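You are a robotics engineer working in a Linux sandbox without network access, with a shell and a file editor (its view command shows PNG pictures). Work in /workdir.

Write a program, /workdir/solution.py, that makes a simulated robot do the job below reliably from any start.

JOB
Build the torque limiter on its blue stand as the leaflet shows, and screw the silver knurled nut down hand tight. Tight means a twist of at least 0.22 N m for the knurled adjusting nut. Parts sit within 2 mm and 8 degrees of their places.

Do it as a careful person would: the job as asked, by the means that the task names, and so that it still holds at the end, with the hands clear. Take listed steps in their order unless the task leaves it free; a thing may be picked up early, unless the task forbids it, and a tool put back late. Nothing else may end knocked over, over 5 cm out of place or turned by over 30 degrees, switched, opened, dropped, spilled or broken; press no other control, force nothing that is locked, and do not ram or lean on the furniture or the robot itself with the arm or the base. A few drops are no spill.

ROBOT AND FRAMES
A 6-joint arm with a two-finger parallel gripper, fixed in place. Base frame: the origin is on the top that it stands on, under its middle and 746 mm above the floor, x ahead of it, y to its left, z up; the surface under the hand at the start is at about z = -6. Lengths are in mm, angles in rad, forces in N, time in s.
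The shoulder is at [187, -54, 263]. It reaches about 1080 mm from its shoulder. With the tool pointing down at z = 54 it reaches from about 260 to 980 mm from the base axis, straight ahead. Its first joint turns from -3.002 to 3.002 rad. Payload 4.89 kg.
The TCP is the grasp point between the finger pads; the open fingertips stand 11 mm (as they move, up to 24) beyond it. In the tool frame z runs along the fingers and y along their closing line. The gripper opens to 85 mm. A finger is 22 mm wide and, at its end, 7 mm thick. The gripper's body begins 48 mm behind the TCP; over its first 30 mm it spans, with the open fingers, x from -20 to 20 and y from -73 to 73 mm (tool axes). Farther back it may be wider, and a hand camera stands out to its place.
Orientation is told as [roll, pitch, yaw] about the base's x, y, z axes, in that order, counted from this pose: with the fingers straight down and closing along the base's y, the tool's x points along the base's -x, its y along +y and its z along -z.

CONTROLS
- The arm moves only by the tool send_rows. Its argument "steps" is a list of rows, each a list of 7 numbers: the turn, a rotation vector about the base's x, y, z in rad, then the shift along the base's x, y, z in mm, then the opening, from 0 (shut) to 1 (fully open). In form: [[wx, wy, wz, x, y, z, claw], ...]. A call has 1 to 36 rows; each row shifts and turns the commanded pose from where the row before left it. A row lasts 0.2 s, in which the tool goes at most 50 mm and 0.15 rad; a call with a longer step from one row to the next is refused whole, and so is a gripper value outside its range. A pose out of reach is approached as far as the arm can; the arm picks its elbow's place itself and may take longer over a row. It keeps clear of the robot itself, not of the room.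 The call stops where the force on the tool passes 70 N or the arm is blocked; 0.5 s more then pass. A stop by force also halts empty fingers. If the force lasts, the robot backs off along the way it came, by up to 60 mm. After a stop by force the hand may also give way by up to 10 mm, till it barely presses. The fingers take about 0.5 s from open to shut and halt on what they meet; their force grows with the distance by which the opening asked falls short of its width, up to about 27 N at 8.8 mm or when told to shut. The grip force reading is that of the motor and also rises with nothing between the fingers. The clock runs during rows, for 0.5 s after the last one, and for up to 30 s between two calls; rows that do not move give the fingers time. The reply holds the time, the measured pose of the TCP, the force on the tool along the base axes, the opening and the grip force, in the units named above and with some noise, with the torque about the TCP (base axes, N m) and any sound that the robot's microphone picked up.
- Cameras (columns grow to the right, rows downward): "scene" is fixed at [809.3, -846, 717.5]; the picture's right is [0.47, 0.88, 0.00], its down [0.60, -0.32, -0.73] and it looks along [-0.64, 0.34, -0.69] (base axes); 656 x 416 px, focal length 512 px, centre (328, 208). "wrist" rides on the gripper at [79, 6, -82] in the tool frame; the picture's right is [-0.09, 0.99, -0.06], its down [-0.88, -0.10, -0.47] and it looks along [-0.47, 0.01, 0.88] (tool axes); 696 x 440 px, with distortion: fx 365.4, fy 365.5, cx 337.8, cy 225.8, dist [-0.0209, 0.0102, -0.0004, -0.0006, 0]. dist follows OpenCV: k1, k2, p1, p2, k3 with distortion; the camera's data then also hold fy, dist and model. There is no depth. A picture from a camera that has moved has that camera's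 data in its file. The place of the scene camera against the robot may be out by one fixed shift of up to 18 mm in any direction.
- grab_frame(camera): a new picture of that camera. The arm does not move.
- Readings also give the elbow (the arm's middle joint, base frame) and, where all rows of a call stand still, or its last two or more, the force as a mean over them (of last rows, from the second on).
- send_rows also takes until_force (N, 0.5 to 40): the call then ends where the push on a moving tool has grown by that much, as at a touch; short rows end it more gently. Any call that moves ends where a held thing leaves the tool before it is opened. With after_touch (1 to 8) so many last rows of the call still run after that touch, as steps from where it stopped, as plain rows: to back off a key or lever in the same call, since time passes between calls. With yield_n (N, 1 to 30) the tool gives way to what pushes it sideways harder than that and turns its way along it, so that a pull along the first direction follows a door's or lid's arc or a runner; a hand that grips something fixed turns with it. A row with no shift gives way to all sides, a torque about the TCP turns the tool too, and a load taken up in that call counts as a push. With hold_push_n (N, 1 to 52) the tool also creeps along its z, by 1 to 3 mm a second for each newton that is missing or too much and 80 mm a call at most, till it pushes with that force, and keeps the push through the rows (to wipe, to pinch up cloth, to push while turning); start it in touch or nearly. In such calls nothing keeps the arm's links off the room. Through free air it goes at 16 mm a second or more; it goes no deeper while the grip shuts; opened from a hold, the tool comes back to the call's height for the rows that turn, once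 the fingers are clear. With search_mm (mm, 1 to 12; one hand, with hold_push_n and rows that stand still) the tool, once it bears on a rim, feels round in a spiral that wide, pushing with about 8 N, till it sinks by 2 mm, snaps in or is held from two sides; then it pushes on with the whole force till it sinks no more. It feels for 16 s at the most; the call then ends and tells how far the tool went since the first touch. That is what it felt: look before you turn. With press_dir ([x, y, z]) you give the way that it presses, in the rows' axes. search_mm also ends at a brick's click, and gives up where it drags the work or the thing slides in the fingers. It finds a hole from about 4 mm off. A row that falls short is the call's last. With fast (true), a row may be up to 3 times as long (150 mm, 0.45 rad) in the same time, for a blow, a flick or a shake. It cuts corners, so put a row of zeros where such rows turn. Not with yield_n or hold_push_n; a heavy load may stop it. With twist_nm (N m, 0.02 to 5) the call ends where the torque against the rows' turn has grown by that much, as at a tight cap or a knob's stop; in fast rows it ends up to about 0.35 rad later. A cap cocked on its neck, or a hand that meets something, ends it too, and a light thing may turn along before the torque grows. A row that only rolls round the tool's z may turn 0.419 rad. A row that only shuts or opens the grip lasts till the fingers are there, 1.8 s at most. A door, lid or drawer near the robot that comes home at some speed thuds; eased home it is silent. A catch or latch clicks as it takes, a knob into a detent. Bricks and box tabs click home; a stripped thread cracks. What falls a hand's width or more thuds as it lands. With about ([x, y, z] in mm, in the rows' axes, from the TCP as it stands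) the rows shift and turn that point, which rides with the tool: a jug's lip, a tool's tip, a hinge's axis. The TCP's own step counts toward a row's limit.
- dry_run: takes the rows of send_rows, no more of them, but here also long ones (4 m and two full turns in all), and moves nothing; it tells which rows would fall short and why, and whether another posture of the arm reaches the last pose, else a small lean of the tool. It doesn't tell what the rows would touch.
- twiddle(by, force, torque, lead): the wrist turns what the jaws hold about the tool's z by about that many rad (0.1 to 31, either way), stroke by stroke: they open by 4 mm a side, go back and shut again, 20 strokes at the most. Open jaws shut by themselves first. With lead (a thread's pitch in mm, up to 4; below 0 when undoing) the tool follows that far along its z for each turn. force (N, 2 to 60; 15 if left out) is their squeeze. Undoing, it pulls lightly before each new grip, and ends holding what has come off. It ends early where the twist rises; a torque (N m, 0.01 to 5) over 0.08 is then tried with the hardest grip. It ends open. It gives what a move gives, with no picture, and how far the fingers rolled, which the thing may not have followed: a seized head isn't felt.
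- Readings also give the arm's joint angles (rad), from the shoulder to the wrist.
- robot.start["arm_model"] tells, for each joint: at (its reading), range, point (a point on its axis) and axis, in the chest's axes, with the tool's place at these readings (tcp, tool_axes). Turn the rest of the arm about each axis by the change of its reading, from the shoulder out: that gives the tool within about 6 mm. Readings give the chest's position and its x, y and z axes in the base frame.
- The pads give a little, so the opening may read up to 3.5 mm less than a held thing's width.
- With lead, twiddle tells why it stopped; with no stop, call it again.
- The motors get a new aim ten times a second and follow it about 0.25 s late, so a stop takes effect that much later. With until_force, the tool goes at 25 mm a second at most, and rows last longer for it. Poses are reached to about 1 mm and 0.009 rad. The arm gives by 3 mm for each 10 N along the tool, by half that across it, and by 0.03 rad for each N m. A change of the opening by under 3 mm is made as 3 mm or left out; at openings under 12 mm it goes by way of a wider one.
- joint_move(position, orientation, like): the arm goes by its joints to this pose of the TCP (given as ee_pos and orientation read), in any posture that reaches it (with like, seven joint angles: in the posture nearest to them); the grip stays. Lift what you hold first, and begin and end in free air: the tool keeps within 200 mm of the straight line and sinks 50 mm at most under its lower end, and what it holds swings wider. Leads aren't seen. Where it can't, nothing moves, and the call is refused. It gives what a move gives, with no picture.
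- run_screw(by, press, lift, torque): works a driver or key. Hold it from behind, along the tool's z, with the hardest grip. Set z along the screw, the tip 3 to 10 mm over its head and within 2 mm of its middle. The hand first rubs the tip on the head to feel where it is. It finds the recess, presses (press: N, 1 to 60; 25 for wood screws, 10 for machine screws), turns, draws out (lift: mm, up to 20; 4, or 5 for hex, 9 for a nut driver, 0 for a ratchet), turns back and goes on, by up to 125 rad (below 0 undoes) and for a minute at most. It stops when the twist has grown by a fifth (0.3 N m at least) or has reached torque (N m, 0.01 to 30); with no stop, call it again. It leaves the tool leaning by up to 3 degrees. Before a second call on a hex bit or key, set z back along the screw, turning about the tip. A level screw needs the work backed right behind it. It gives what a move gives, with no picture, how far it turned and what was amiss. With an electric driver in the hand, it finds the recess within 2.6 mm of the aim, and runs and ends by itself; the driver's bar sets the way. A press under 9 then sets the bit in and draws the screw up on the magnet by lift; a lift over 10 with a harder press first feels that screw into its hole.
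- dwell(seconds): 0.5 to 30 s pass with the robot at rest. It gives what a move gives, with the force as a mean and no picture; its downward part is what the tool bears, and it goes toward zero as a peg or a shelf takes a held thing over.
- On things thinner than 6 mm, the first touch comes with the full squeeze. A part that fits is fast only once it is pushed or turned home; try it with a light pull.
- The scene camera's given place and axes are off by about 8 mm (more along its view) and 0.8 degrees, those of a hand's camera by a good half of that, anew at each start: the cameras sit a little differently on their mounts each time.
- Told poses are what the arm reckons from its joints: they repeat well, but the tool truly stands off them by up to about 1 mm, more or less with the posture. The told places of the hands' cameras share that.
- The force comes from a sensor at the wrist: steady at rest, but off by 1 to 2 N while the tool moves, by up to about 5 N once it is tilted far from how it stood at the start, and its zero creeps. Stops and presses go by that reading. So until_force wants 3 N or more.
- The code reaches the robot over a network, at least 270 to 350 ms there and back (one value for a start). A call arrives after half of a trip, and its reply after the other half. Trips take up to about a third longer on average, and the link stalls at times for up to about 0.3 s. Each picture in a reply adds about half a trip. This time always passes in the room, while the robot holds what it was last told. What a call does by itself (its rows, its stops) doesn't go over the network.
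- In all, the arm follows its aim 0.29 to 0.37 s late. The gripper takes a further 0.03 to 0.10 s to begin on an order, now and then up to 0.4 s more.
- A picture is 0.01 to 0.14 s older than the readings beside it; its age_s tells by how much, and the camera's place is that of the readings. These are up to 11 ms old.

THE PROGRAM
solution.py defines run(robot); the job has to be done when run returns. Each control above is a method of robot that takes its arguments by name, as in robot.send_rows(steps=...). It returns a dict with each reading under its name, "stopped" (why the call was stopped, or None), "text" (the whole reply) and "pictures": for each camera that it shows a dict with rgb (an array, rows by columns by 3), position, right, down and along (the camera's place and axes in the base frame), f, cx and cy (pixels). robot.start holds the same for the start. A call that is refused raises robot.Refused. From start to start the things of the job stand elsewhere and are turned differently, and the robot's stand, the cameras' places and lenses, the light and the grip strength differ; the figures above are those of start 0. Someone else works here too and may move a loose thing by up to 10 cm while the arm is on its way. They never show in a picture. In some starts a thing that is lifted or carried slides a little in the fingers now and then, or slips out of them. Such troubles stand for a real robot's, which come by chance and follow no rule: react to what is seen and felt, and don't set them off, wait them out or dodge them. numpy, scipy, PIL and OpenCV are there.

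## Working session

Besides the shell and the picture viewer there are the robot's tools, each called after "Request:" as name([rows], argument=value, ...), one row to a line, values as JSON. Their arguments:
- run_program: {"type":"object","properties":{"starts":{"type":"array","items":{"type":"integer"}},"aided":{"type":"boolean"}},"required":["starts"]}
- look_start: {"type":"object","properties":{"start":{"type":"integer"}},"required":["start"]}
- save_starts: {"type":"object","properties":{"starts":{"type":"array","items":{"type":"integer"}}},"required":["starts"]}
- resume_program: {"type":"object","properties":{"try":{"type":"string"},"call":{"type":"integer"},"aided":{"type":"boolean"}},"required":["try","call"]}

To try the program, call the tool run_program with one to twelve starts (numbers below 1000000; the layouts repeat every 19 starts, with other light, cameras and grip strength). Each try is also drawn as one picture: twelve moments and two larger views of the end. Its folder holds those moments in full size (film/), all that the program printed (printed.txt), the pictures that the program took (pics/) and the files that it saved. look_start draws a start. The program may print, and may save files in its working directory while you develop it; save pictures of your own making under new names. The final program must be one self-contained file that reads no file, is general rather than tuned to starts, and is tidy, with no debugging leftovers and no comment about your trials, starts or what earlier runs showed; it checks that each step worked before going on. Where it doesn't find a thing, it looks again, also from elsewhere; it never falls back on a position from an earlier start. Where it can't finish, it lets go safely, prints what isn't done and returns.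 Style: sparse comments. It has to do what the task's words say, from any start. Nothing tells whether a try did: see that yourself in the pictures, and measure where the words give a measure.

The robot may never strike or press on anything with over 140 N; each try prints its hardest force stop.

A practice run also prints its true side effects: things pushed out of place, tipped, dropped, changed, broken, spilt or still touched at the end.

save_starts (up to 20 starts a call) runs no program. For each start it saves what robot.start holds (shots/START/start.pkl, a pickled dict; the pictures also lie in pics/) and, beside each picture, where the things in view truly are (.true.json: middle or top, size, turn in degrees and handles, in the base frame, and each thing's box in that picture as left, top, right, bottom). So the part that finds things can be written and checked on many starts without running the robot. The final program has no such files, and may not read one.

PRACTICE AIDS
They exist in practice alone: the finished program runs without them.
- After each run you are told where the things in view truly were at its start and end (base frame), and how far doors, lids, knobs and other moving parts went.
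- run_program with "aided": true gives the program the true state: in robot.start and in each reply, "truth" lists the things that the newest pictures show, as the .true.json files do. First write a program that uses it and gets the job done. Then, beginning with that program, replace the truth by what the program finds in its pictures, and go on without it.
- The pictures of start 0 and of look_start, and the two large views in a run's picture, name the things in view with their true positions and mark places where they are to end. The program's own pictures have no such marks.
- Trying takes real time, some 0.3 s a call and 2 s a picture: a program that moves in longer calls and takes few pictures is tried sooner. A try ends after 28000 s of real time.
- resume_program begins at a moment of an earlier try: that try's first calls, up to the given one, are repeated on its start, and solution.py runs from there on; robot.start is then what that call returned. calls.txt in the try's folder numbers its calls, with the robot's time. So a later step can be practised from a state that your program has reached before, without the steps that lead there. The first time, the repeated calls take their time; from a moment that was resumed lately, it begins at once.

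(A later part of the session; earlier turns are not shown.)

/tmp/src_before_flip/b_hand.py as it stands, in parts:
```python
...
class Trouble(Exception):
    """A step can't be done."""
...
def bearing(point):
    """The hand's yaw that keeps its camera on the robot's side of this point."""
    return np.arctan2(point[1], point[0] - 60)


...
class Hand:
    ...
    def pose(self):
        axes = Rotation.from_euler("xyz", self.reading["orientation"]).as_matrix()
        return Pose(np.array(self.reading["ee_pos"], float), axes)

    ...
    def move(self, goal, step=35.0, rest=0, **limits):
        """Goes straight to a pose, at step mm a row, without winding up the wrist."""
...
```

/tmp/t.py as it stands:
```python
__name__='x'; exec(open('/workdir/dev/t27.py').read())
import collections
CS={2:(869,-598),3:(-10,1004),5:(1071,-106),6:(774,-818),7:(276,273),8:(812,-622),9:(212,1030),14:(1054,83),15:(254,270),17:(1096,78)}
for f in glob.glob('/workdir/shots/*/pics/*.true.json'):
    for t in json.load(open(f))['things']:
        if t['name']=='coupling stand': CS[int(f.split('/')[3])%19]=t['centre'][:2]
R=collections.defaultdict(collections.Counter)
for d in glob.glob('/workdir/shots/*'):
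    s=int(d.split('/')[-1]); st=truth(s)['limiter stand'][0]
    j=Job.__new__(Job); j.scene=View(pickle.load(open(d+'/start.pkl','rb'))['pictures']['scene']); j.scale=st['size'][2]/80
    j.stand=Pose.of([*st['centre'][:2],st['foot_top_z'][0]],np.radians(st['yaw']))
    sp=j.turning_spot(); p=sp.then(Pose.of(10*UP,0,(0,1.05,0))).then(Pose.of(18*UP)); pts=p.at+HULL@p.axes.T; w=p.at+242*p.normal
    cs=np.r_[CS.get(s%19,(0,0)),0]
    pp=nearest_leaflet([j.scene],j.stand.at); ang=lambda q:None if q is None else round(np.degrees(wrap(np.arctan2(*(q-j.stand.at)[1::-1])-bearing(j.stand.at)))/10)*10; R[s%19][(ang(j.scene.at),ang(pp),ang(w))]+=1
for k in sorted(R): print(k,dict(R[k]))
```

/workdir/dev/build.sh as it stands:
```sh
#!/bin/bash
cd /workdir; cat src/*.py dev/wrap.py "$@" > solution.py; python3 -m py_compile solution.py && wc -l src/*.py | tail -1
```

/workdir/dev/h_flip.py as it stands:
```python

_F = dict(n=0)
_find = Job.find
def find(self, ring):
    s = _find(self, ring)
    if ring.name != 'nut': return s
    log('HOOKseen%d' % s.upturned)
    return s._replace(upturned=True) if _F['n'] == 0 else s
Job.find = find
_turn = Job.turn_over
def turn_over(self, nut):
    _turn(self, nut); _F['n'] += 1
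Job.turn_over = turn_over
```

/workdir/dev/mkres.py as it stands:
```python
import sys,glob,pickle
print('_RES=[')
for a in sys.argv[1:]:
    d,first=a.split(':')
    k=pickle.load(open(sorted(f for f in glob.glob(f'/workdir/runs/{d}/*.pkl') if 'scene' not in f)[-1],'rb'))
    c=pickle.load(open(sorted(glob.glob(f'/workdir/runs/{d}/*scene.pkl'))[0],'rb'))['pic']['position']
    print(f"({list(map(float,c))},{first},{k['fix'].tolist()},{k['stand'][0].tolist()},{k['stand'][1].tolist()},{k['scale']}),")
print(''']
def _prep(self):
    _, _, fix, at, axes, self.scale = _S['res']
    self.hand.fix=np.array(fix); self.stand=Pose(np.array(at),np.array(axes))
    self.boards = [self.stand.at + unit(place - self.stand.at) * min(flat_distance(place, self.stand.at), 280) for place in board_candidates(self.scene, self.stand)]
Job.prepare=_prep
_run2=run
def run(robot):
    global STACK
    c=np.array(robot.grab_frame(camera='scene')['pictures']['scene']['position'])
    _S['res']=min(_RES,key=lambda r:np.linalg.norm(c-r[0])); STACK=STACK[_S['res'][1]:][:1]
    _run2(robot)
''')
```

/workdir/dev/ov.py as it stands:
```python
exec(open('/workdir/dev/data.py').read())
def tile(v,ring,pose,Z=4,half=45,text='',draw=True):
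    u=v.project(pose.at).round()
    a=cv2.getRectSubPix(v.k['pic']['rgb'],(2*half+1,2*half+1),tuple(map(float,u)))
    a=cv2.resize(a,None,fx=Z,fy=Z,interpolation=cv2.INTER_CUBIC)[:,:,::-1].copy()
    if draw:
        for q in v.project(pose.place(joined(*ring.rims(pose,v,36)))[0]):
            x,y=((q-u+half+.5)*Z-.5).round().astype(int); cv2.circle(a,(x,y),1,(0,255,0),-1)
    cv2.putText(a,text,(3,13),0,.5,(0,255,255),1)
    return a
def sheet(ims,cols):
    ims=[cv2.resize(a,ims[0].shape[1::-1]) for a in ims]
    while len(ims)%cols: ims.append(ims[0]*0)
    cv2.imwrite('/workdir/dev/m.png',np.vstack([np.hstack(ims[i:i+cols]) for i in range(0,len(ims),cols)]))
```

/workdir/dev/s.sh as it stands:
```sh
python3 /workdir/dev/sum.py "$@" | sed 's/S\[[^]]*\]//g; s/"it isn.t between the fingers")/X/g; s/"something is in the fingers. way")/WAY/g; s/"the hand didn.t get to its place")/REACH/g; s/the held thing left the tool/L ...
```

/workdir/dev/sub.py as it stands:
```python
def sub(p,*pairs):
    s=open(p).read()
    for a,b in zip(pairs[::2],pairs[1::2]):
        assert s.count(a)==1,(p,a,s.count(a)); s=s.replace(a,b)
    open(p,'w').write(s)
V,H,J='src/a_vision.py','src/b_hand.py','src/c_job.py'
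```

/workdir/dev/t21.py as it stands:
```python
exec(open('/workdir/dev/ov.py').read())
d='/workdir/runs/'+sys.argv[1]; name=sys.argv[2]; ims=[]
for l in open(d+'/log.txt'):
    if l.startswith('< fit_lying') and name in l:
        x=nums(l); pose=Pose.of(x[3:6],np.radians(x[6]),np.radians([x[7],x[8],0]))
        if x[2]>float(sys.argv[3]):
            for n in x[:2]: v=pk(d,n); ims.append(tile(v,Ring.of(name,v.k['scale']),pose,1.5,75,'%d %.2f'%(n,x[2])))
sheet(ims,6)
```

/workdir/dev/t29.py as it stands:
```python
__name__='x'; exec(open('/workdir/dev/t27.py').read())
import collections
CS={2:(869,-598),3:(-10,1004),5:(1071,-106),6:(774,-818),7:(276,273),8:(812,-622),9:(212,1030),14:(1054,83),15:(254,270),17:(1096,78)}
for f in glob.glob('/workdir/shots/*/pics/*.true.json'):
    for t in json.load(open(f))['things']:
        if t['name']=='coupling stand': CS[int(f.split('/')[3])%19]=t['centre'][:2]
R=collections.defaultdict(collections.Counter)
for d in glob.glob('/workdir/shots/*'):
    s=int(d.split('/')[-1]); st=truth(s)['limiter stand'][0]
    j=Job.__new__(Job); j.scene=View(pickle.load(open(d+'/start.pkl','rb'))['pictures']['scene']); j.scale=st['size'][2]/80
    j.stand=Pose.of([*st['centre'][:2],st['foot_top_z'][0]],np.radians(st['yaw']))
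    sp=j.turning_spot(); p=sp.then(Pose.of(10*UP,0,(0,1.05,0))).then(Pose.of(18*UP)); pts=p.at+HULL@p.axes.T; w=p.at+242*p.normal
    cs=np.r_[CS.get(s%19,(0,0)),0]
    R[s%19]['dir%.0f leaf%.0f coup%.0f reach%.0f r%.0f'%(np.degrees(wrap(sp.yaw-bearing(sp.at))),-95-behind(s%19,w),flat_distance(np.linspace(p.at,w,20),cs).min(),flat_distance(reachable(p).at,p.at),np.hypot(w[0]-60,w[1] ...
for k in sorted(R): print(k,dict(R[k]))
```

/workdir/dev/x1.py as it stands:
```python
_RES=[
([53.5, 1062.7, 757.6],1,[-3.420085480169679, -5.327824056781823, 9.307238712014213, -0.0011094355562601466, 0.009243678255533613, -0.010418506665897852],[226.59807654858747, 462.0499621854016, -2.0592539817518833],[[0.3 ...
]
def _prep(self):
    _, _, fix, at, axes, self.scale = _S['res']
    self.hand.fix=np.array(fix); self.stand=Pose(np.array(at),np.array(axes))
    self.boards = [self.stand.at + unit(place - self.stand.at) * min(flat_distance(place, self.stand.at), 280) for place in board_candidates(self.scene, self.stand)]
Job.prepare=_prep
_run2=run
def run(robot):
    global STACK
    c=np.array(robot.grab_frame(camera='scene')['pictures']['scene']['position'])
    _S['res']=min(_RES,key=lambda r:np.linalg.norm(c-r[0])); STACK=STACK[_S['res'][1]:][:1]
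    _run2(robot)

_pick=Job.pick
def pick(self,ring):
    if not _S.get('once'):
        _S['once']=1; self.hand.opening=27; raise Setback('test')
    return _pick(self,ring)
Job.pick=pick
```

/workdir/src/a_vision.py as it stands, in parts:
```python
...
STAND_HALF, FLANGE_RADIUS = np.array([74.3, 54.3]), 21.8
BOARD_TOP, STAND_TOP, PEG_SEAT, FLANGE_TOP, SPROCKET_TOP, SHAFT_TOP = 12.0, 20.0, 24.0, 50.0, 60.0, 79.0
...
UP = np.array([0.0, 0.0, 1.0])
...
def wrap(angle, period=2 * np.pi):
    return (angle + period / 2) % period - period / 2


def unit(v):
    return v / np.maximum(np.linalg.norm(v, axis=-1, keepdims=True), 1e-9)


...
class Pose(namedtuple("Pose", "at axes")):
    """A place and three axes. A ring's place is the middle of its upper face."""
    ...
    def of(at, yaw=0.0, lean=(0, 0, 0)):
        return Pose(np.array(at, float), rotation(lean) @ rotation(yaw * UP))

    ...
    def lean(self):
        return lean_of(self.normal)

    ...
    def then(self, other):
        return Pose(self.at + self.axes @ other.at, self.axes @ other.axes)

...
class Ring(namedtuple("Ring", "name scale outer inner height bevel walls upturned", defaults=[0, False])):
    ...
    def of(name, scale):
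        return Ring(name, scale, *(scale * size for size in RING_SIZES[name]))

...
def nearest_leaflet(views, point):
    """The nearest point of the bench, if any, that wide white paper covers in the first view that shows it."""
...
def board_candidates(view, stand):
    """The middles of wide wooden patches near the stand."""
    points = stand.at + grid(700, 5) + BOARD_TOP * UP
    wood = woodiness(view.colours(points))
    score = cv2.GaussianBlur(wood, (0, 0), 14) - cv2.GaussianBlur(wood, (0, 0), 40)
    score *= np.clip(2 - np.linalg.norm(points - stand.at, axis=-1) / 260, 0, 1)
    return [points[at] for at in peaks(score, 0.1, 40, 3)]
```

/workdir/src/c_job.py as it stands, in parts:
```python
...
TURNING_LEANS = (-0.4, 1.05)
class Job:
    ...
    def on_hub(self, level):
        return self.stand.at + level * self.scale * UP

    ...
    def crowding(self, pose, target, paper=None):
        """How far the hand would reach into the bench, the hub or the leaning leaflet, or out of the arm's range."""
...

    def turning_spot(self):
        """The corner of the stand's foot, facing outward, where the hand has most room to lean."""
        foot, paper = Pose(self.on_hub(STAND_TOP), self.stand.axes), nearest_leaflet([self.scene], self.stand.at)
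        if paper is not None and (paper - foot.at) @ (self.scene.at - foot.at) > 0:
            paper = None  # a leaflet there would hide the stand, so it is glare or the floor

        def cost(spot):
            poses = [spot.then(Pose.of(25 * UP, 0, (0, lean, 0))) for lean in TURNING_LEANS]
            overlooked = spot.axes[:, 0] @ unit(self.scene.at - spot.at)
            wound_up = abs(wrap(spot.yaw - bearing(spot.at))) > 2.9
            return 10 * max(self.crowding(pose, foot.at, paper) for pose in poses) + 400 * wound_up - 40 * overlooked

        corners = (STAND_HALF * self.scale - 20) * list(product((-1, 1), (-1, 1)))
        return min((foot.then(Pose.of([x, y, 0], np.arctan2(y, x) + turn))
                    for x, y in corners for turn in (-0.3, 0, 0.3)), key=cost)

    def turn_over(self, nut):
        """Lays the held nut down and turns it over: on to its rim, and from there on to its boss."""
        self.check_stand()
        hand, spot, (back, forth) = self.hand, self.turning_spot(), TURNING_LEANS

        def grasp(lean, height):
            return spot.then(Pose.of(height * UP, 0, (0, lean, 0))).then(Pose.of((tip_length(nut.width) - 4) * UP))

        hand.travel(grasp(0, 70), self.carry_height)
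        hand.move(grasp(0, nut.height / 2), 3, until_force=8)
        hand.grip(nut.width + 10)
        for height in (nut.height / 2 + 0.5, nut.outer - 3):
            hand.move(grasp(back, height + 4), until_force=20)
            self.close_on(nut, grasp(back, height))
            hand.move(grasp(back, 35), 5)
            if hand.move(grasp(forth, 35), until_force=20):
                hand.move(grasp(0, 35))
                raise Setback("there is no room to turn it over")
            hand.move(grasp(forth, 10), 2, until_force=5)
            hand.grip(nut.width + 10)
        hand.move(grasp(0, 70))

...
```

```bash
cd /workdir && cat > /tmp/e.py <<'EOF'
exec(open('dev/sub.py').read())
s=open(J).read()
a=s.index('    def turning_spot'); b=s.index('        corners = (STAND_HALF')
s=s[:a]+'''    def turning_spot(self):
        """The corner of the stand's foot, facing outward, where the hand has most room to lean."""
        foot, paper = Pose(self.on_hub(STAND_TOP), self.stand.axes), nearest_leaflet([self.scene], self.stand.at)
        free_side = unit(self.scene.at - foot.at if paper is None else foot.at - paper)

        def cost(spot):
            poses = [spot.then(Pose.of(10 * UP, 0, (0, lean, 0))).then(Pose.of(25 * UP)) for lean in TURNING_LEANS]
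            wound_up = abs(wrap(spot.yaw - bearing(spot.at))) > 2.9
            return (max(self.crowding(pose, foot.at, paper) for pose in poses) + 40 * wound_up
                    - 4 * spot.axes[:, 0] @ free_side)

'''+s[b:]
open(J,'w').write(s)
EOF
python3 /tmp/e.py; python3 dev/t29.py;  dev/build.sh dev/h_flip.py
```

```text
0 {'dir125 leaf498 coup220 reach0 r429': 4}
1 {'dir115 leaf560 coup253 reach0 r478': 2, 'dir97 leaf563 coup257 reach0 r545': 1}
2 {'dir-72 leaf470 coup193 reach0 r907': 2, 'dir-90 leaf475 coup198 reach0 r846': 1}
3 {'dir-166 leaf267 coup284 reach0 r546': 11}
4 {'dir143 leaf512 coup217 reach0 r256': 1, 'dir126 leaf534 coup221 reach0 r322': 2}
5 {'dir-102 leaf430 coup243 reach0 r771': 2, 'dir-119 leaf405 coup247 reach0 r703': 1}
6 {'dir-118 leaf395 coup284 reach0 r744': 3}
7 {'dir123 leaf463 coup188 reach0 r372': 5}
8 {'dir-80 leaf477 coup204 reach0 r892': 3}
9 {'dir-90 leaf425 coup157 reach0 r914': 11}
10 {'dir118 leaf523 coup231 reach0 r360': 2, 'dir135 leaf504 coup226 reach0 r293': 1}
11 {'dir118 leaf469 coup221 reach0 r467': 3}
12 {'dir133 leaf558 coup273 reach0 r295': 1, 'dir115 leaf575 coup277 reach0 r362': 2}
13 {'dir117 leaf469 coup198 reach0 r409': 3}
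14 {'dir-99 leaf400 coup205 reach0 r793': 3}
15 {'dir117 leaf439 coup201 reach0 r392': 4, 'dir100 leaf435 coup205 reach0 r458': 1}
16 {'dir-107 leaf458 coup800 reach0 r761': 3}
17 {'dir-93 leaf435 coup228 reach0 r848': 3}
18 {'dir-100 leaf444 coup210 reach0 r860': 23, 'dir90 leaf-113 coup183 reach13 r927': 1}
 1200 total
```

```bash
cd /workdir && cat > /tmp/e.py <<'EOF'
exec(open('dev/sub.py').read())
sub(J,'''        free_side = unit(self.scene.at - foot.at if paper is None else foot.at - paper)
''','''        free_side = 2 * unit(self.scene.at - foot.at) + (0 if paper is None else unit(foot.at - paper))
''','''                    - 4 * spot.axes''','''                    - 2 * spot.axes''')
EOF
python3 /tmp/e.py; python3 dev/t29.py;  dev/build.sh dev/h_flip.py
```

```text
0 {'dir90 leaf474 coup227 reach0 r561': 4}
1 {'dir52 leaf423 coup273 reach0 r754': 3}
2 {'dir-121 leaf410 coup271 reach0 r656': 1, 'dir-72 leaf470 coup193 reach0 r907': 2}
3 {'dir-166 leaf267 coup284 reach0 r546': 11}
4 {'dir143 leaf512 coup217 reach0 r256': 1, 'dir58 leaf435 coup279 reach0 r620': 1, 'dir75 leaf484 coup278 reach0 r572': 1}
5 {'dir-102 leaf430 coup243 reach0 r771': 3}
6 {'dir-118 leaf395 coup284 reach0 r744': 3}
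7 {'dir43 leaf327 coup271 reach0 r727': 5}
8 {'dir-111 leaf425 coup258 reach0 r709': 1, 'dir-80 leaf477 coup204 reach0 r892': 2}
9 {'dir-90 leaf425 coup157 reach0 r914': 11}
10 {'dir118 leaf523 coup231 reach0 r360': 2, 'dir38 leaf310 coup291 reach0 r691': 1}
11 {'dir101 leaf461 coup225 reach0 r535': 1, 'dir72 leaf369 coup275 reach0 r702': 2}
12 {'dir133 leaf558 coup273 reach0 r295': 1, 'dir98 leaf572 coup280 reach0 r427': 2}
13 {'dir39 leaf223 coup291 reach0 r760': 1, 'dir117 leaf469 coup198 reach0 r409': 2}
14 {'dir-99 leaf400 coup205 reach0 r793': 3}
15 {'dir83 leaf411 coup208 reach0 r518': 5}
16 {'dir-125 leaf437 coup735 reach0 r695': 1, 'dir-90 leaf459 coup847 reach0 r828': 2}
17 {'dir-93 leaf435 coup228 reach0 r848': 2, 'dir-110 leaf407 coup232 reach0 r781': 1}
18 {'dir-100 leaf444 coup210 reach0 r860': 19, 'dir-117 leaf413 coup213 reach0 r793': 4, 'dir90 leaf-113 coup183 reach13 r927': 1}
 1200 total
```

```bash
cd /workdir && sed 's/^for k in sorted.*//; s/^    R\[s%19\].*/    np.hypot(w[0]-60,w[1])<420 and print(s,s%19,round(np.hypot(w[0]-60,w[1])))/' dev/t29.py > /tmp/t.py; python3 /tmp/t.py; cat dev/h_flip.py > dev/h_flip1.py; cat >> dev/h_flip1.py <<'EOF'
STACK = STACK[-1:]
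def carry(self, ring, held): raise Trouble('test over')
Job.carry = carry
EOF
dev/build.sh dev/h_flip1.py
```

```text
23 4 256
3012 10 360
13 13 409
3014 12 295
10 10 360
32 13 409
 1200 total
```

Request:
run_program(starts=[23,3014,13,10,9,14,0,18])

```text
start 23: the program ran to its end; ended at 927 s after 423 calls; force stops 0; side effects: none; picture: runs/033_start23/film.png
truly, at the start (base frame, mm): limiter stand middle [434.0, -263.0, 42.0], turned -99.0 degrees; friction lining middle [665.0, -261.0, 28.0], turned -165.0 degrees; bronze centre bush middle [761.0, -270.0, 29.0], turned 158.0 degrees; plate sprocket middle [656.0, -355.0, 29.0], turned -25.0 degrees; friction lining middle [644.0, -452.0, 28.0], turned 0.0 degrees; pressure plate middle [751.0, -365.0, 29.0], turned -144.0 degrees; knurled adjusting nut middle [773.0, -492.0, 21.0], turned -150.0 degrees
truly, at the end (base frame, mm): limiter stand middle [434.0, -263.0, 42.0], turned -99.0 degrees; plate sprocket middle [656.0, -355.0, 29.0], turned -25.0 degrees; friction lining middle [644.0, -452.0, 28.0], turned 0.0 degrees; knurled adjusting nut middle [419.0, -226.0, 30.0], turned 83.0 degrees; coupling stand middle [255.0, -346.0, 50.0], turned -172.0 degrees; parts board middle [703.0, -361.0, 14.0], turned 174.0 degrees; new spider middle [64.0, -202.0, 19.0], turned 174.0 degrees; parts board middle [18.0, -237.0, 9.0], turned 174.0 degrees
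The nut has to be taken again: it isn't between the fingers
The nut has to be taken again: it isn't between the fingers
The nut has to be taken again: it isn't between the fingers
The nut has to be taken again: it isn't between the fingers
The nut has to be taken again: it isn't between the fingers
The nut has to be taken again: it isn't between the fingers
The nut has to be taken again: it isn't between the fingers
The nut has to be taken again: it isn't between the fingers
The nut has to be taken again: it isn't between the fingers
The nut has to be taken again: it isn't between the fingers
Not finished: the nut couldn't be put in its place. Still to be fitted: nut.

start 3014: the program ran to its end; ended at 213 s after 99 calls; force stops 0; side effects: none; picture: runs/033_start3014/film.png
truly, at the start (base frame, mm): limiter stand middle [471.0, -107.0, 31.0], turned -40.0 degrees; friction lining middle [672.0, -191.0, 18.0], turned 170.0 degrees; bronze centre bush middle [767.0, -22.0, 19.0], turned 171.0 degrees; plate sprocket middle [676.0, -106.0, 19.0], turned 18.0 degrees; friction lining middle [764.0, -110.0, 18.0], turned 175.0 degrees; pressure plate middle [680.0, -19.0, 19.0], turned -149.0 degrees; knurled adjusting nut middle [546.0, -317.0, 1.0], turned 96.0 degrees; parts board middle [720.0, -107.0, 6.0], turned 178.0 degrees
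truly, at the end (base frame, mm): limiter stand middle [383.0, -100.0, 31.0], turned -43.0 degrees; friction lining middle [672.0, -191.0, 18.0], turned 170.0 degrees; bronze centre bush middle [767.0, -22.0, 19.0], turned 171.0 degrees; pressure plate middle [680.0, -19.0, 19.0], turned -149.0 degrees; knurled adjusting nut middle [345.0, -65.0, 20.0], turned -82.0 degrees; coupling stand middle [298.0, -268.0, 44.0], turned 175.0 degrees; new spider middle [103.0, -198.0, 13.0], turned -171.0 degrees; upper coupling hub middle [117.0, -282.0, 22.0], turned -171.0 degrees; parts board middle [65.0, -247.0, 3.0], turned -171.0 degrees; parts board middle [720.0, -107.0, 6.0], turned 178.0 degrees
The stand has to be measured again: the pictures of the stand don't agree
The nut has to be taken again: it lay upside down and was turned over
Not finished: test over. Still to be fitted: nut.

start 13: the program ran to its end; ended at 299 s after 135 calls; force stops 0; side effects: none; picture: runs/033_start13/film.png
truly, at the start (base frame, mm): limiter stand middle [542.0, -157.0, 38.0], turned -26.0 degrees; friction lining middle [692.0, -31.0, 24.0], turned 14.0 degrees; bronze centre bush middle [787.0, -6.0, 25.0], turned -163.0 degrees; plate sprocket middle [716.0, -123.0, 25.0], turned -161.0 degrees; friction lining middle [809.0, -101.0, 24.0], turned 7.0 degrees; pressure plate middle [738.0, -221.0, 25.0], turned 52.0 degrees; knurled adjusting nut middle [828.0, 18.0, 17.0], turned 90.0 degrees; limiter leaflet middle [721.0, -401.0, 134.0], turned -169.0 degrees; coupling stand middle [340.0, -197.0, 44.0], turned -172.0 degrees; coupling leaflet middle [277.0, -516.0, 134.0], turned -168.0 degrees; upper coupling hub middle [181.0, -235.0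, 24.0], turned -168.0 degrees; scrap tray middle [165.0, -367.0, 9.0], turned -168.0 degrees; parts board middle [763.0, -112.0, 10.0], turned -166.0 degrees; new spider middle [165.0, -158.0, 15.0], turned -168.0 degrees
truly, at the end (base frame, mm): limiter stand middle [542.0, -157.0, 38.0], turned -26.0 degrees; friction lining middle [692.0, -31.0, 24.0], turned 14.0 degrees; bronze centre bush middle [787.0, -6.0, 25.0], turned -163.0 degrees; plate sprocket middle [716.0, -123.0, 25.0], turned -161.0 degrees; friction lining middle [809.0, -101.0, 24.0], turned 7.0 degrees; pressure plate middle [738.0, -221.0, 25.0], turned 52.0 degrees; knurled adjusting nut middle [490.0, -132.0, 26.0], turned 69.0 degrees; coupling stand middle [340.0, -197.0, 44.0], turned -172.0 degrees; parts board middle [763.0, -112.0, 10.0], turned -166.0 degrees; limiter leaflet middle [721.0, -401.0, 134.0], turned -169.0 degrees; upper coupling hub middle [181.0, -235.0, 24.0], turned -168.0 degrees; new spider middle [165.0, -158.0, 15.0], turned -168.0 degrees; parts board middle [131.0, -205.0, 5.0], turned -168.0 degrees; scrap tray middle [165.0, -367.0, 9.0], turned -168.0 degrees; coupling leaflet middle [277.0, -516.0, 134.0], turned -168.0 degrees; cracked spider middle [82.0, -175.0, 15.0], turned -168.0 degrees
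The nut has to be taken again: it lay upside down and was turned over
The nut has to be taken again: it lay upside down and was turned over
Not finished: test over. Still to be fitted: nut.

start 10: the program ran to its end; ended at 307 s after 136 calls; force stops 0; side effects: none; picture: runs/033_start10/film.png
truly, at the start (base frame, mm): limiter stand middle [494.0, -107.0, 35.0], turned 158.0 degrees; friction lining middle [633.0, -37.0, 22.0], turned 39.0 degrees; bronze centre bush middle [701.0, 14.0, 23.0], turned 39.0 degrees; plate sprocket middle [684.0, -104.0, 23.0], turned -128.0 degrees; friction lining middle [734.0, -173.0, 22.0], turned 42.0 degrees; pressure plate middle [751.0, -53.0, 23.0], turned 70.0 degrees; knurled adjusting nut middle [617.0, -268.0, 5.0], turned 13.0 degrees; coupling leaflet middle [242.0, -528.0, 131.0], turned -168.0 degrees; coupling stand middle [302.0, -219.0, 46.0], turned -168.0 degrees; limiter leaflet middle [703.0, -417.0, 131.0], turned -169.0 degrees; upper coupling hub middle [144.0, -250.0, 28.0], turned -168.0 degrees; scrap tray middle [128.0, -381.0, 10.0], turned -168.0 degrees; new spider middle [126.0, -170.0, 17.0], turned -168.0 degrees
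truly, at the end (base frame, mm): limiter stand middle [494.0, -107.0, 35.0], turned 158.0 degrees; friction lining middle [633.0, -37.0, 22.0], turned 39.0 degrees; bronze centre bush middle [701.0, 14.0, 23.0], turned 39.0 degrees; plate sprocket middle [684.0, -104.0, 23.0], turned -128.0 degrees; friction lining middle [734.0, -173.0, 22.0], turned 42.0 degrees; pressure plate middle [751.0, -53.0, 23.0], turned 70.0 degrees; knurled adjusting nut middle [449.0, -89.0, 24.0], turned 23.0 degrees; coupling stand middle [302.0, -219.0, 46.0], turned -168.0 degrees; parts board middle [717.0, -78.0, 10.0], turned -143.0 degrees; new spider middle [126.0, -170.0, 17.0], turned -168.0 degrees; upper coupling hub middle [144.0, -250.0, 28.0], turned -168.0 degrees; parts board middle [92.0, -219.0, 8.0], turned -168.0 degrees; limiter leaflet middle [703.0, -417.0, 131.0], turned -169.0 degrees
The nut has to be taken again: it lay upside down and was turned over
The nut has to be taken again: it lay upside down and was turned over
Not finished: test over. Still to be fitted: nut.

start 9: the program ran to its end; ended at 292 s after 141 calls; force stops 0; side effects: none; picture: runs/033_start9/film.png
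truly, at the start (base frame, mm): limiter stand middle [137.0, 867.0, 33.0], turned -140.0 degrees; friction lining middle [228.0, 662.0, 20.0], turned -86.0 degrees; bronze centre bush middle [218.0, 573.0, 21.0], turned 81.0 degrees; plate sprocket middle [140.0, 674.0, 21.0], turned -93.0 degrees; friction lining middle [52.0, 685.0, 20.0], turned -83.0 degrees; pressure plate middle [128.0, 584.0, 21.0], turned 128.0 degrees; knurled adjusting nut middle [319.0, 648.0, 2.0], turned 33.0 degrees; parts board middle [134.0, 628.0, 7.0], turned 83.0 degrees
truly, at the end (base frame, mm): limiter stand middle [137.0, 867.0, 33.0], turned -140.0 degrees; friction lining middle [228.0, 662.0, 20.0], turned -86.0 degrees; bronze centre bush middle [218.0, 573.0, 21.0], turned 81.0 degrees; plate sprocket middle [140.0, 674.0, 21.0], turned -93.0 degrees; friction lining middle [52.0, 685.0, 20.0], turned -83.0 degrees; pressure plate middle [128.0, 584.0, 21.0], turned 128.0 degrees; knurled adjusting nut middle [96.0, 833.0, 22.0], turned -11.0 degrees; limiter leaflet middle [-114.0, 758.0, 132.0], turned 82.0 degrees; parts board middle [134.0, 628.0, 7.0], turned 83.0 degrees; coupling stand middle [212.0, 1030.0, 45.0], turned 122.0 degrees; coupling leaflet middle [-53.0, 1224.0, 132.0], turned 82.0 degrees
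The nut has to be taken again: it lay upside down and was turned over
The nut has to be taken again: it lay upside down and was turned over
Not finished: test over. Still to be fitted: nut.

start 14: the program ran to its end; ended at 362 s after 161 calls; force stops 0; side effects: none; picture: runs/033_start14/film.png
truly, at the start (base frame, mm): limiter stand middle [878.0, 127.0, 32.0], turned -79.0 degrees; friction lining middle [711.0, -132.0, 18.0], turned -11.0 degrees; bronze centre bush middle [617.0, -132.0, 19.0], turned -177.0 degrees; plate sprocket middle [712.0, -38.0, 19.0], turned 2.0 degrees; friction lining middle [618.0, -38.0, 18.0], turned 11.0 degrees; pressure plate middle [711.0, 55.0, 19.0], turned 57.0 degrees; knurled adjusting nut middle [551.0, 54.0, 3.0], turned -17.0 degrees; parts board middle [665.0, -38.0, 5.0], turned 0.0 degrees
truly, at the end (base frame, mm): limiter stand middle [878.0, 127.0, 32.0], turned -79.0 degrees; friction lining middle [712.0, -133.0, 18.0], turned -12.0 degrees; bronze centre bush middle [618.0, -131.0, 19.0], turned -178.0 degrees; plate sprocket middle [713.0, -38.0, 19.0], turned 1.0 degrees; friction lining middle [619.0, -37.0, 18.0], turned 10.0 degrees; pressure plate middle [713.0, 55.0, 19.0], turned 57.0 degrees; knurled adjusting nut middle [837.0, 38.0, 11.0], turned 23.0 degrees; parts board middle [667.0, -38.0, 5.0], turned -1.0 degrees; coupling stand middle [1054.0, 83.0, 42.0], turned 7.0 degrees; limiter leaflet middle [732.0, 324.0, 115.0], turned 15.0 degrees; upper coupling hub middle [1228.0, 121.0, 22.0], turned 9.0 degrees; new spider middle [1243.0, 32.0, 12.0], turned 9.0 degrees
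The nut has to be taken again: stopped in row 3: the held thing left the tool; the commanded pose is now the measured one
The nut has to be taken again: stopped in row 3: the held thing left the tool; the commanded pose is now the measured one
The nut has to be taken again: it lay upside down and was turned over
The nut has to be taken again: it isn't between the fingers
Not finished: test over. Still to be fitted: nut.

start 0: the program ran to its end; ended at 313 s after 145 calls; force stops 0; side effects: none; picture: runs/033_start0/film.png
truly, at the start (base frame, mm): limiter stand middle [174.0, -526.0, 34.0], turned -176.0 degrees; friction lining middle [406.0, -602.0, 20.0], turned -40.0 degrees; bronze centre bush middle [471.0, -666.0, 21.0], turned -32.0 degrees; plate sprocket middle [343.0, -666.0, 21.0], turned -45.0 degrees; friction lining middle [406.0, -730.0, 20.0], turned 155.0 degrees; pressure plate middle [279.0, -733.0, 21.0], turned -32.0 degrees; knurled adjusting nut middle [110.0, -666.0, 2.0], turned 91.0 degrees; coupling stand middle [24.0, -415.0, 43.0], turned 138.0 degrees; upper coupling hub middle [-92.0, -307.0, 24.0], turned 138.0 degrees; coupling leaflet middle [-284.0, -528.0, 128.0], turned 139.0 degrees; new spider middle [-34.0, -243.0, 14.0], turned 138.0 degrees; scrap tray middle [-208.0, -366.0, 7.0], turned 138.0 degrees; parts board middle [-97.0, -244.0, 4.0], turned 138.0 degrees; cracked spider middle [-101.0, -172.0, 14.0], turned 138.0 degrees; limiter leaflet middle [82.0, -859.0, 128.0], turned 137.0 degrees
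truly, at the end (base frame, mm): limiter stand middle [174.0, -526.0, 34.0], turned -176.0 degrees; friction lining middle [406.0, -602.0, 20.0], turned -40.0 degrees; bronze centre bush middle [471.0, -666.0, 21.0], turned -32.0 degrees; plate sprocket middle [343.0, -666.0, 21.0], turned -45.0 degrees; friction lining middle [406.0, -730.0, 20.0], turned 155.0 degrees; pressure plate middle [279.0, -733.0, 21.0], turned -32.0 degrees; knurled adjusting nut middle [230.0, -485.0, 22.0], turned 56.0 degrees; coupling stand middle [24.0, -415.0, 43.0], turned 138.0 degrees; parts board middle [375.0, -698.0, 7.0], turned 135.0 degrees; new spider middle [-34.0, -243.0, 14.0], turned 138.0 degrees; limiter leaflet middle [82.0, -859.0, 128.0], turned 137.0 degrees; parts board middle [-97.0, -244.0, 4.0], turned 138.0 degrees
The nut has to be taken again: it lay upside down and was turned over
The nut has to be taken again: it lay upside down and was turned over
Not finished: test over. Still to be fitted: nut.

start 18: the program ran to its end; ended at 284 s after 136 calls; force stops 0; side effects: none; picture: runs/033_start18/film.png
truly, at the start (base frame, mm): limiter stand middle [69.0, 881.0, 36.0], turned 18.0 degrees; friction lining middle [186.0, 673.0, 23.0], turned -88.0 degrees; bronze centre bush middle [185.0, 584.0, 23.0], turned -73.0 degrees; plate sprocket middle [97.0, 675.0, 24.0], turned 71.0 degrees; friction lining middle [94.0, 584.0, 23.0], turned -83.0 degrees; pressure plate middle [8.0, 677.0, 24.0], turned 125.0 degrees; knurled adjusting nut middle [271.0, 662.0, 5.0], turned -63.0 degrees; parts board middle [96.0, 630.0, 10.0], turned 89.0 degrees; limiter leaflet middle [-183.0, 699.0, 129.0], turned 95.0 degrees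; wooden mallet middle [-57.0, 377.0, 26.0], turned -172.0 degrees
truly, at the end (base frame, mm): limiter stand middle [69.0, 881.0, 36.0], turned 18.0 degrees; friction lining middle [186.0, 673.0, 23.0], turned -88.0 degrees; bronze centre bush middle [185.0, 584.0, 23.0], turned -73.0 degrees; plate sprocket middle [97.0, 675.0, 24.0], turned 71.0 degrees; friction lining middle [94.0, 584.0, 23.0], turned -83.0 degrees; pressure plate middle [8.0, 677.0, 24.0], turned 125.0 degrees; knurled adjusting nut middle [19.0, 866.0, 25.0], turned -115.0 degrees; coupling stand middle [76.0, 1059.0, 45.0], turned 94.0 degrees; limiter leaflet middle [-183.0, 699.0, 129.0], turned 95.0 degrees; parts board middle [96.0, 630.0, 10.0], turned 89.0 degrees; upper coupling hub middle [66.0, 1218.0, 26.0], turned 94.0 degrees; coupling leaflet middle [-221.0, 1161.0, 129.0], turned 94.0 degrees; new spider middle [151.0, 1225.0, 17.0], turned 94.0 degrees
The nut has to be taken again: it lay upside down and was turned over
The nut has to be taken again: it lay upside down and was turned over
Not finished: test over. Still to be fitted: nut.
```

```bash
cd /workdir && dev/s.sh 033 | sed 's/ cal.*| nut/ nut/; s/pick:.it lay upside down and was turned over.)/FLIP/g; s/turn_over:.there is no room to turn it over.)/NOROOM/g'
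```

```text
0 L0 nut i 100 HOOKseen0 FLIP i 95 HOOKseen1 FLIP i 100 HOOKseen0 add:'test over') PUT_DOWN put_down:'row 3: LEFT 287s
10 L10 nut i 99 HOOKseen0 FLIP i 95 HOOKseen1 FLIP i 100 HOOKseen0 add:'test over') PUT_DOWN 309s
13 L13 nut i 98 HOOKseen0 FLIP i 93 HOOKseen1  FLIP i 100 HOOKseen0 add:'test over') PUT_DOWN 312s
14 L14 nut i 100 T15 HOOKseen0 check_stand:'row 3: LEFT i 100 T14 HOOKseen0 check_stand:'row 3: LEFT i 100 HOOKseen0 FLIP i 90 HOOKseen1 close_on:X i 100 T49 HOOKseen0 add:'test over') 346s
18 L18 nut i 99 HOOKseen0 FLIP i 91 HOOKseen1 FLIP i 95 HOOKseen0 add:'test over') PUT_DOWN 275s
23 L4 nut i 100 HOOKseen0 close_on:X i 97 HOOKseen0 close_on:X i 93 HOOKseen0 close_on:X i 96 HOOKseen0 close_on:X i 98 HOOKseen0 close_on:X i 97 HOOKseen0 close_on:X i 95 HOOKseen0 close_on:X i 98 HOOKseen0 close_on:X i 97 HOOKseen0 close_on:X i 94 HOOKseen0 close_on:X add:"the nut couldn't be put in its place") 820s
3014 L12 nut i 98 HOOKseen0 FLIP i 98 HOOKseen0 add:'test over') PUT_DOWN 204s
9 L9 nut i 99 HOOKseen0 FLIP i 90 HOOKseen1 FLIP i 97 HOOKseen0 add:'test over') PUT_DOWN 292s
```

```bash
cd /workdir && show(){ sed -n '/^> turn_over/,/^! pick/p' runs/033_start$1/log.txt | grep -v "u20 .*  $\|^[<>]" | sed -n "$2p" | sed 's/\] \[[^]]*\] o/] o/' | cut -c6-175; echo; }; show 23 3,16; show 3014 3,20; sed -n '/^> turn_over/,/^! pick/p' runs/033_start14/log.txt | grep -v "^[<>]" | tail -17 | sed 's/\] \[[^]]*\] o/] o/' | cut -c6-175; python3 dev/t21.py 033_start3014 nut 0.8
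```

```text
. 38 send [-68.   87.3  -0.2] t 88.1 [405.5, -199.0, 142.4] [0.002, 0.002, 1.997] F [-0.4, -0.1, -1.8] o 44.3  
. 39 send [ -0.    0.1 -33.3] t 89.5 [405.1, -198.9, 109.2] [0.001, 0.002, 1.995] F [-0.5, 0.1, -2.0] o 44.3  
. 40 send [  0.1   0.1 -61.5] u8 t 94.6 [405.4, -199.1, 48.0] [0.001, 0.002, 1.995] F [-1.1, 0.2, -2.0] o 44.3  
. 41 send [0. 0. 0.] t 96.4 [405.4, -199.1, 47.9] [0.001, 0.002, 1.995] F [-1.0, 0.2, -1.0] o 54.3  
. 43 send [ 0.6 -1.3 -0.6] u8 t 99.1 [409.0, -206.6, 51.1] [-0.002, -0.405, 1.997] F [-1.3, 2.1, 0.3] o 54.8  
. 45 send [-0.8  1.7 -4.5] u5 t 101.8 [408.5, -204.2, 45.8] [-0.002, -0.407, 1.997] F [0.0, 1.8, 0.6] o 54.3  
. 46 send [0. 0. 0.] t 103.6 [408.5, -204.2, 45.8] [-0.002, -0.405, 1.997] F [-0.2, 1.7, 0.8] o 44.0  
. 47 send [ 0.3 -0.7 27. ] t 105.8 [408.7, -204.7, 73.4] [-0.002, -0.405, 1.997] F [-0.6, 1.4, -1.6] o 44.0  
. 49 send [ -2.4   2.9 -26.8] u5 t 112.4 [401.2, -187.3, 66.5] [0.0, 0.832, 1.997] F [0.8, -2.5, -2.7] o 44.0  
. 50 send [0. 0. 0.] t 114.2 [401.2, -187.2, 66.4] [0.009, 0.84, 2.002] F [0.9, -2.4, -1.0] o 54.3  
. 52 send [ 0.6 -1.3 -0.6] u8 t 118.1 [408.8, -206.4, 59.9] [0.003, -0.393, 1.995] F [-0.4, 2.3, 0.0] o 54.3  
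. 53 send [-0.5  1.2 -3.2] u5 t 119.4 [408.0, -204.6, 56.6] [0.003, -0.393, 1.995] F [-0.5, 1.9, 0.8] o 54.3  
. 54 send [0. 0. 0.] t 121.2 [408.0, -204.5, 56.7] [0.003, -0.393, 1.995] F [-1.1, 2.4, 0.6] o 30.8  
se_on Setback("it isn't between the fingers")

. 50 send [-37.6  59.3  -0.2] t 113.3 [367.0, -41.1, 125.2] [-0.004, 0.0, 2.135] F [0.0, 0.1, -0.9] o 39.9  
. 51 send [  0.   -0.2 -23.6] t 114.6 [366.3, -41.3, 101.5] [-0.004, 0.0, 2.133] F [-0.4, 0.0, -0.9] o 39.9  
. 52 send [  0.2  -0.2 -62.4] u8 t 119.7 [366.6, -41.6, 38.6] [-0.004, 0.0, 2.133] F [-0.3, -0.1, -0.8] o 39.9  
. 53 send [0. 0. 0.] t 121.5 [366.7, -41.7, 38.7] [-0.004, 0.0, 2.133] F [-0.5, 0.3, 0.1] o 50.2  
. 55 send [ 0.8 -1.2 -0.6] u8 t 124.2 [371.7, -49.4, 40.6] [-0.001, -0.396, 2.135] F [0.2, 0.0, -0.7] o 50.2  
. 56 send [-0.6  1.  -2.8] u5 t 125.5 [370.8, -48.3, 38.4] [-0.001, -0.396, 2.135] F [0.3, 0.2, -1.1] o 50.2  
. 57 send [0. 0. 0.] t 127.2 [370.8, -48.2, 37.8] [-0.001, -0.396, 2.133] F [0.2, 0.1, -0.6] o 39.9  
. 58 send [-0.1  0.2 26.2] t 129.3 [370.8, -48.2, 64.3] [-0.001, -0.395, 2.135] F [0.1, 0.5, -1.9] o 39.9  
. 60 send [ -7.3  11.6 -29.5] u5 t 132.4 [365.9, -40.0, 61.3] [0.002, 0.188, 2.133] F [-0.5, 0.2, -0.2] o 39.9  
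. 61 send [0. 0. 0.] t 134.2 [365.9, -40.0, 61.3] [0.002, 0.188, 2.133] F [-0.5, 0.2, 0.5] o 50.2  
. 63 send [ 0.8 -1.2 -0.6] u8 t 137.2 [371.6, -49.2, 50.3] [-0.003, -0.401, 2.134] F [0.2, 0.4, -0.6] o 50.2  
. 64 send [-0.8  1.2 -3.4] u5 t 138.6 [370.8, -48.1, 47.2] [-0.003, -0.401, 2.134] F [0.0, 0.2, -0.8] o 50.2  
. 65 send [0. 0. 0.] t 140.3 [370.9, -48.1, 46.6] [-0.003, -0.401, 2.134] F [0.0, -0.1, -0.4] o 39.5  
. 66 send [-0.   0.  17.8] t 142.1 [370.8, -47.8, 64.8] [-0.003, -0.401, 2.134] F [-0.1, 0.1, -2.0] o 39.5  
. 68 send [ -7.7  11.6 -30.1] u5 t 145.1 [366.3, -39.9, 62.1] [-0.005, 0.18, 2.136] F [-0.1, 0.2, -0.4] o 39.5  
. 69 send [0. 0. 0.] t 146.8 [366.3, -39.8, 62.0] [0.0, 0.187, 2.138] F [0.0, -0.2, 0.7] o 50.2  
. 70 send [ 0.8 -1.9 39.2] t 148.2 [366.3, -42.0, 101.1] [0.0, 0.002, 2.138] F [0.6, 0.1, -0.1] o 50.2  
k Setback('it lay upside down and was turned over')

. 127 send [-0.1 -1.7 -3.9] u5 t 283.0 [851.7, 70.0, 37.6] [0.0, -0.397, -1.66] F [0.8, -0.2, 1.4] o 54.0  
. 128 send [0. 0. 0.] t 284.8 [851.7, 70.0, 37.8] [0.0, -0.397, -1.66] F [1.0, -0.6, 1.3] o 43.2  
. 129 send [ 0.   0.2 26.6] t 286.9 [852.1, 69.6, 63.7] [0.0, -0.397, -1.66] F [0.9, 0.3, -0.7] o 43.2  
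. 130 send [ -1.9 -22.3  -7.6] u20 t 290.2 [850.4, 48.5, 56.1] [-0.002, 1.047, -1.656] F [-0.9, -0.8, -0.6] o 43.2  
. 131 send [  0.   0. -25.] u5 t 292.6 [850.5, 48.1, 47.0] [0.0, 1.047, -1.655] F [-0.5, -0.5, 0.6] o 43.2 row 8: F changed by as much as was ask 
. 132 send [0. 0. 0.] t 294.3 [850.5, 48.0, 47.0] [0.0, 1.047, -1.655] F [-0.7, -0.6, 0.1] o 53.7  
. 133 send [ 1.9 22.5  4.6] u20 t 297.5 [852.4, 70.2, 51.7] [0.003, -0.398, -1.66] F [0.6, -0.5, 0.8] o 53.7  
. 134 send [ 0.1  1.4 -0.6] u8 t 298.6 [852.8, 70.9, 50.6] [0.003, -0.398, -1.66] F [0.5, -0.3, 0.5] o 53.7  
. 135 send [-0.5  0.5  0. ] u20 t 299.8 [852.1, 72.3, 50.5] [0.003, -0.398, -1.66] F [0.5, -0.4, 0.4] o 53.7  
. 136 send [ 0.  -0.5  0. ] u20 t 300.9 [851.9, 71.1, 50.4] [0.003, -0.398, -1.66] F [0.5, 0.0, 0.4] o 53.7  
. 137 send [0.2 0.4 0. ] u20 t 302.1 [852.3, 72.1, 50.4] [0.003, -0.398, -1.66] F [0.4, -0.1, 0.4] o 53.7  
. 138 send [-0.1 -0.3  0. ] u20 t 303.2 [852.4, 71.9, 50.5] [0.003, -0.398, -1.66] F [0.4, -0.5, 0.4] o 53.7  
. 139 send [-0.1 -1.3 -3.1] u5 t 304.6 [851.8, 70.5, 47.8] [0.003, -0.398, -1.66] F [0.6, 0.0, 0.9] o 53.7  
. 140 send [0. 0. 0.] t 306.3 [851.8, 70.5, 47.7] [0.003, -0.398, -1.66] F [0.6, 0.0, 1.1] o 29.7  
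se_on Setback("it isn't between the fingers")
n_over Setback("it isn't between the fingers")
k Setback("it isn't between the fingers")
```

View /workdir/dev/m.png

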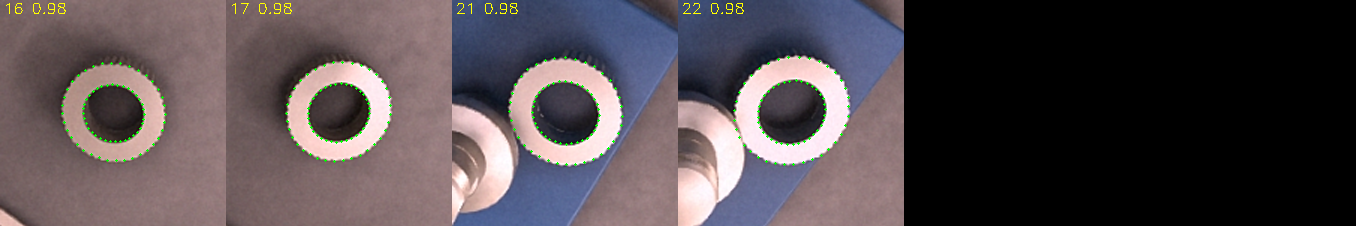

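```bash
cd /workdir && cat > /tmp/e.py <<'EOF'
exec(open('dev/sub.py').read())
sub(J,'''            wound_up = abs(wrap(spot.yaw - bearing(spot.at))) > 2.9
            return (max(self.crowding(pose, foot.at, paper) for pose in poses) + 40 * wound_up
''','''            wound_up = abs(wrap(spot.yaw - bearing(spot.at))) > 2.9
            cramped = np.linalg.norm(spot.at + 230 * spot.axes[:, 0]) < 450
            return (max(self.crowding(pose, foot.at, paper) for pose in poses) + 40 * (wound_up or cramped)
''','''            if hand.move(grasp(forth, 35), until_force=20):
''','''            if hand.move(grasp(forth, 35), until_force=20) or hand.pose.tilt < forth - 0.1:
''')
EOF
python3 /tmp/e.py; python3 dev/t29.py | cut -c1-170;  dev/build.sh dev/h_flip1.py; grep -n "^> pick  nut" runs/032_start204/log.txt | tail -4
```

```text
0 {'dir90 leaf474 coup227 reach0 r561': 4}
1 {'dir52 leaf423 coup273 reach0 r754': 3}
2 {'dir-121 leaf410 coup271 reach0 r656': 1, 'dir-72 leaf470 coup193 reach0 r907': 2}
3 {'dir-166 leaf267 coup284 reach0 r546': 11}
4 {'dir-105 leaf64 coup43 reach0 r453': 1, 'dir58 leaf435 coup279 reach0 r620': 1, 'dir75 leaf484 coup278 reach0 r572': 1}
5 {'dir-102 leaf430 coup243 reach0 r771': 3}
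6 {'dir-118 leaf395 coup284 reach0 r744': 3}
7 {'dir43 leaf327 coup271 reach0 r727': 5}
8 {'dir-111 leaf425 coup258 reach0 r709': 1, 'dir-80 leaf477 coup204 reach0 r892': 2}
9 {'dir-90 leaf425 coup157 reach0 r914': 11}
10 {'dir38 leaf310 coup291 reach0 r691': 3}
11 {'dir101 leaf461 coup225 reach0 r535': 1, 'dir72 leaf369 coup275 reach0 r702': 2}
12 {'dir98 leaf572 coup280 reach0 r427': 3}
13 {'dir39 leaf223 coup291 reach0 r760': 1, 'dir117 leaf469 coup198 reach0 r409': 2}
14 {'dir-99 leaf400 coup205 reach0 r793': 3}
15 {'dir83 leaf411 coup208 reach0 r518': 5}
16 {'dir-125 leaf437 coup735 reach0 r695': 1, 'dir-90 leaf459 coup847 reach0 r828': 2}
17 {'dir-93 leaf435 coup228 reach0 r848': 2, 'dir-110 leaf407 coup232 reach0 r781': 1}
18 {'dir-100 leaf444 coup210 reach0 r860': 19, 'dir-117 leaf413 coup213 reach0 r793': 4, 'dir90 leaf-113 coup183 reach13 r927': 1}
 1201 total
937:> pick  nut #463
1025:> pick  nut #512
1096:> pick  nut #544
1176:> pick  nut #585
```

```bash
cd /workdir && cat > /tmp/e.py <<'EOF'
exec(open('dev/sub.py').read())
sub(J,'''        free_side = 2 * unit(self.scene.at - foot.at) + (0 if paper is None else unit(foot.at - paper))
''','''        free_side = sum(unit(place - foot.at) for place in [self.scene.at, *self.boards[:1]])
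        if paper is not None:
            free_side += unit(foot.at - paper)
''')
s=open('dev/t29.py').read().replace("    sp=j.turning","    j.boards=board_candidates(j.scene,j.stand)\n    sp=j.turning"); open('dev/t29.py','w').write(s)
EOF
python3 /tmp/e.py; python3 dev/t29.py | cut -c1-170; python3 dev/mkres.py 032_start204:5 > dev/x1.py; dev/build.sh dev/x1.py
```

```text
0 {'dir62 leaf347 coup265 reach0 r716': 4}
1 {'dir52 leaf423 coup273 reach0 r754': 3}
2 {'dir-121 leaf410 coup271 reach0 r656': 2, 'dir-90 leaf475 coup198 reach0 r846': 1}
3 {'dir-166 leaf267 coup284 reach0 r546': 11}
4 {'dir-10 leaf28 coup217 reach0 r741': 1, 'dir58 leaf435 coup279 reach0 r620': 2}
5 {'dir-102 leaf430 coup243 reach0 r771': 2, 'dir-119 leaf405 coup247 reach0 r703': 1}
6 {'dir-135 leaf346 coup286 reach0 r682': 2, 'dir-118 leaf395 coup284 reach0 r744': 1}
7 {'dir43 leaf327 coup271 reach0 r727': 5}
8 {'dir-128 leaf382 coup260 reach0 r644': 1, 'dir-111 leaf425 coup258 reach0 r709': 1, 'dir-80 leaf477 coup204 reach0 r892': 1}
9 {'dir-90 leaf425 coup157 reach0 r914': 11}
10 {'dir38 leaf310 coup291 reach0 r691': 3}
11 {'dir72 leaf369 coup275 reach0 r702': 3}
12 {'dir23 leaf260 coup292 reach0 r697': 2, 'dir98 leaf572 coup280 reach0 r427': 1}
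13 {'dir39 leaf223 coup291 reach0 r760': 3}
14 {'dir-99 leaf400 coup205 reach0 r793': 3}
15 {'dir83 leaf411 coup208 reach0 r518': 5}
16 {'dir-125 leaf437 coup735 reach0 r695': 3}
17 {'dir-110 leaf407 coup232 reach0 r781': 1, 'dir-93 leaf435 coup228 reach0 r848': 1, 'dir-127 leaf362 coup235 reach0 r716': 1}
18 {'dir-100 leaf444 coup210 reach0 r860': 16, 'dir-117 leaf413 coup213 reach0 r793': 7, 'dir90 leaf-113 coup183 reach13 r927': 1}
 1203 total
```

Request:
resume_program(try="032_start204", call=512)

```text
start 204: the program ran to its end; ended at 1524 s after 100 calls; force stops 0; side effects: none; picture: runs/034_start204/film.png
truly, at the start (base frame, mm): limiter stand middle [878.0, 127.0, 32.0], turned -79.0 degrees; friction lining middle [711.0, -132.0, 18.0], turned -11.0 degrees; bronze centre bush middle [617.0, -132.0, 19.0], turned -177.0 degrees; plate sprocket middle [712.0, -38.0, 19.0], turned 2.0 degrees; friction lining middle [618.0, -38.0, 18.0], turned 11.0 degrees; pressure plate middle [711.0, 55.0, 19.0], turned 57.0 degrees; knurled adjusting nut middle [551.0, 54.0, 3.0], turned -17.0 degrees; parts board middle [665.0, -38.0, 5.0], turned 0.0 degrees
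truly, at the end (base frame, mm): limiter stand middle [878.0, 127.0, 32.0], turned -79.0 degrees; plate sprocket middle [877.0, 127.0, 50.0], turned 22.0 degrees; friction lining middle [878.0, 127.0, 56.0], turned 32.0 degrees; pressure plate middle [878.0, 127.0, 61.0], turned 102.0 degrees; knurled adjusting nut middle [878.0, 127.0, 72.0], turned 124.0 degrees; coupling stand middle [1054.0, 83.0, 42.0], turned 7.0 degrees; limiter leaflet middle [732.0, 324.0, 115.0], turned 15.0 degrees; parts board middle [665.0, -38.0, 5.0], turned 0.0 degrees; coupling leaflet middle [1149.0, 400.0, 115.0], turned 9.0 degrees; new spider middle [1243.0, 32.0, 12.0], turned 9.0 degrees; scrap tray middle [1256.0, 247.0, 3.0], turned 9.0 degrees
The nut has to be taken again: it lay upside down and was turned over
The torque limiter is built and its nut is tight.
```

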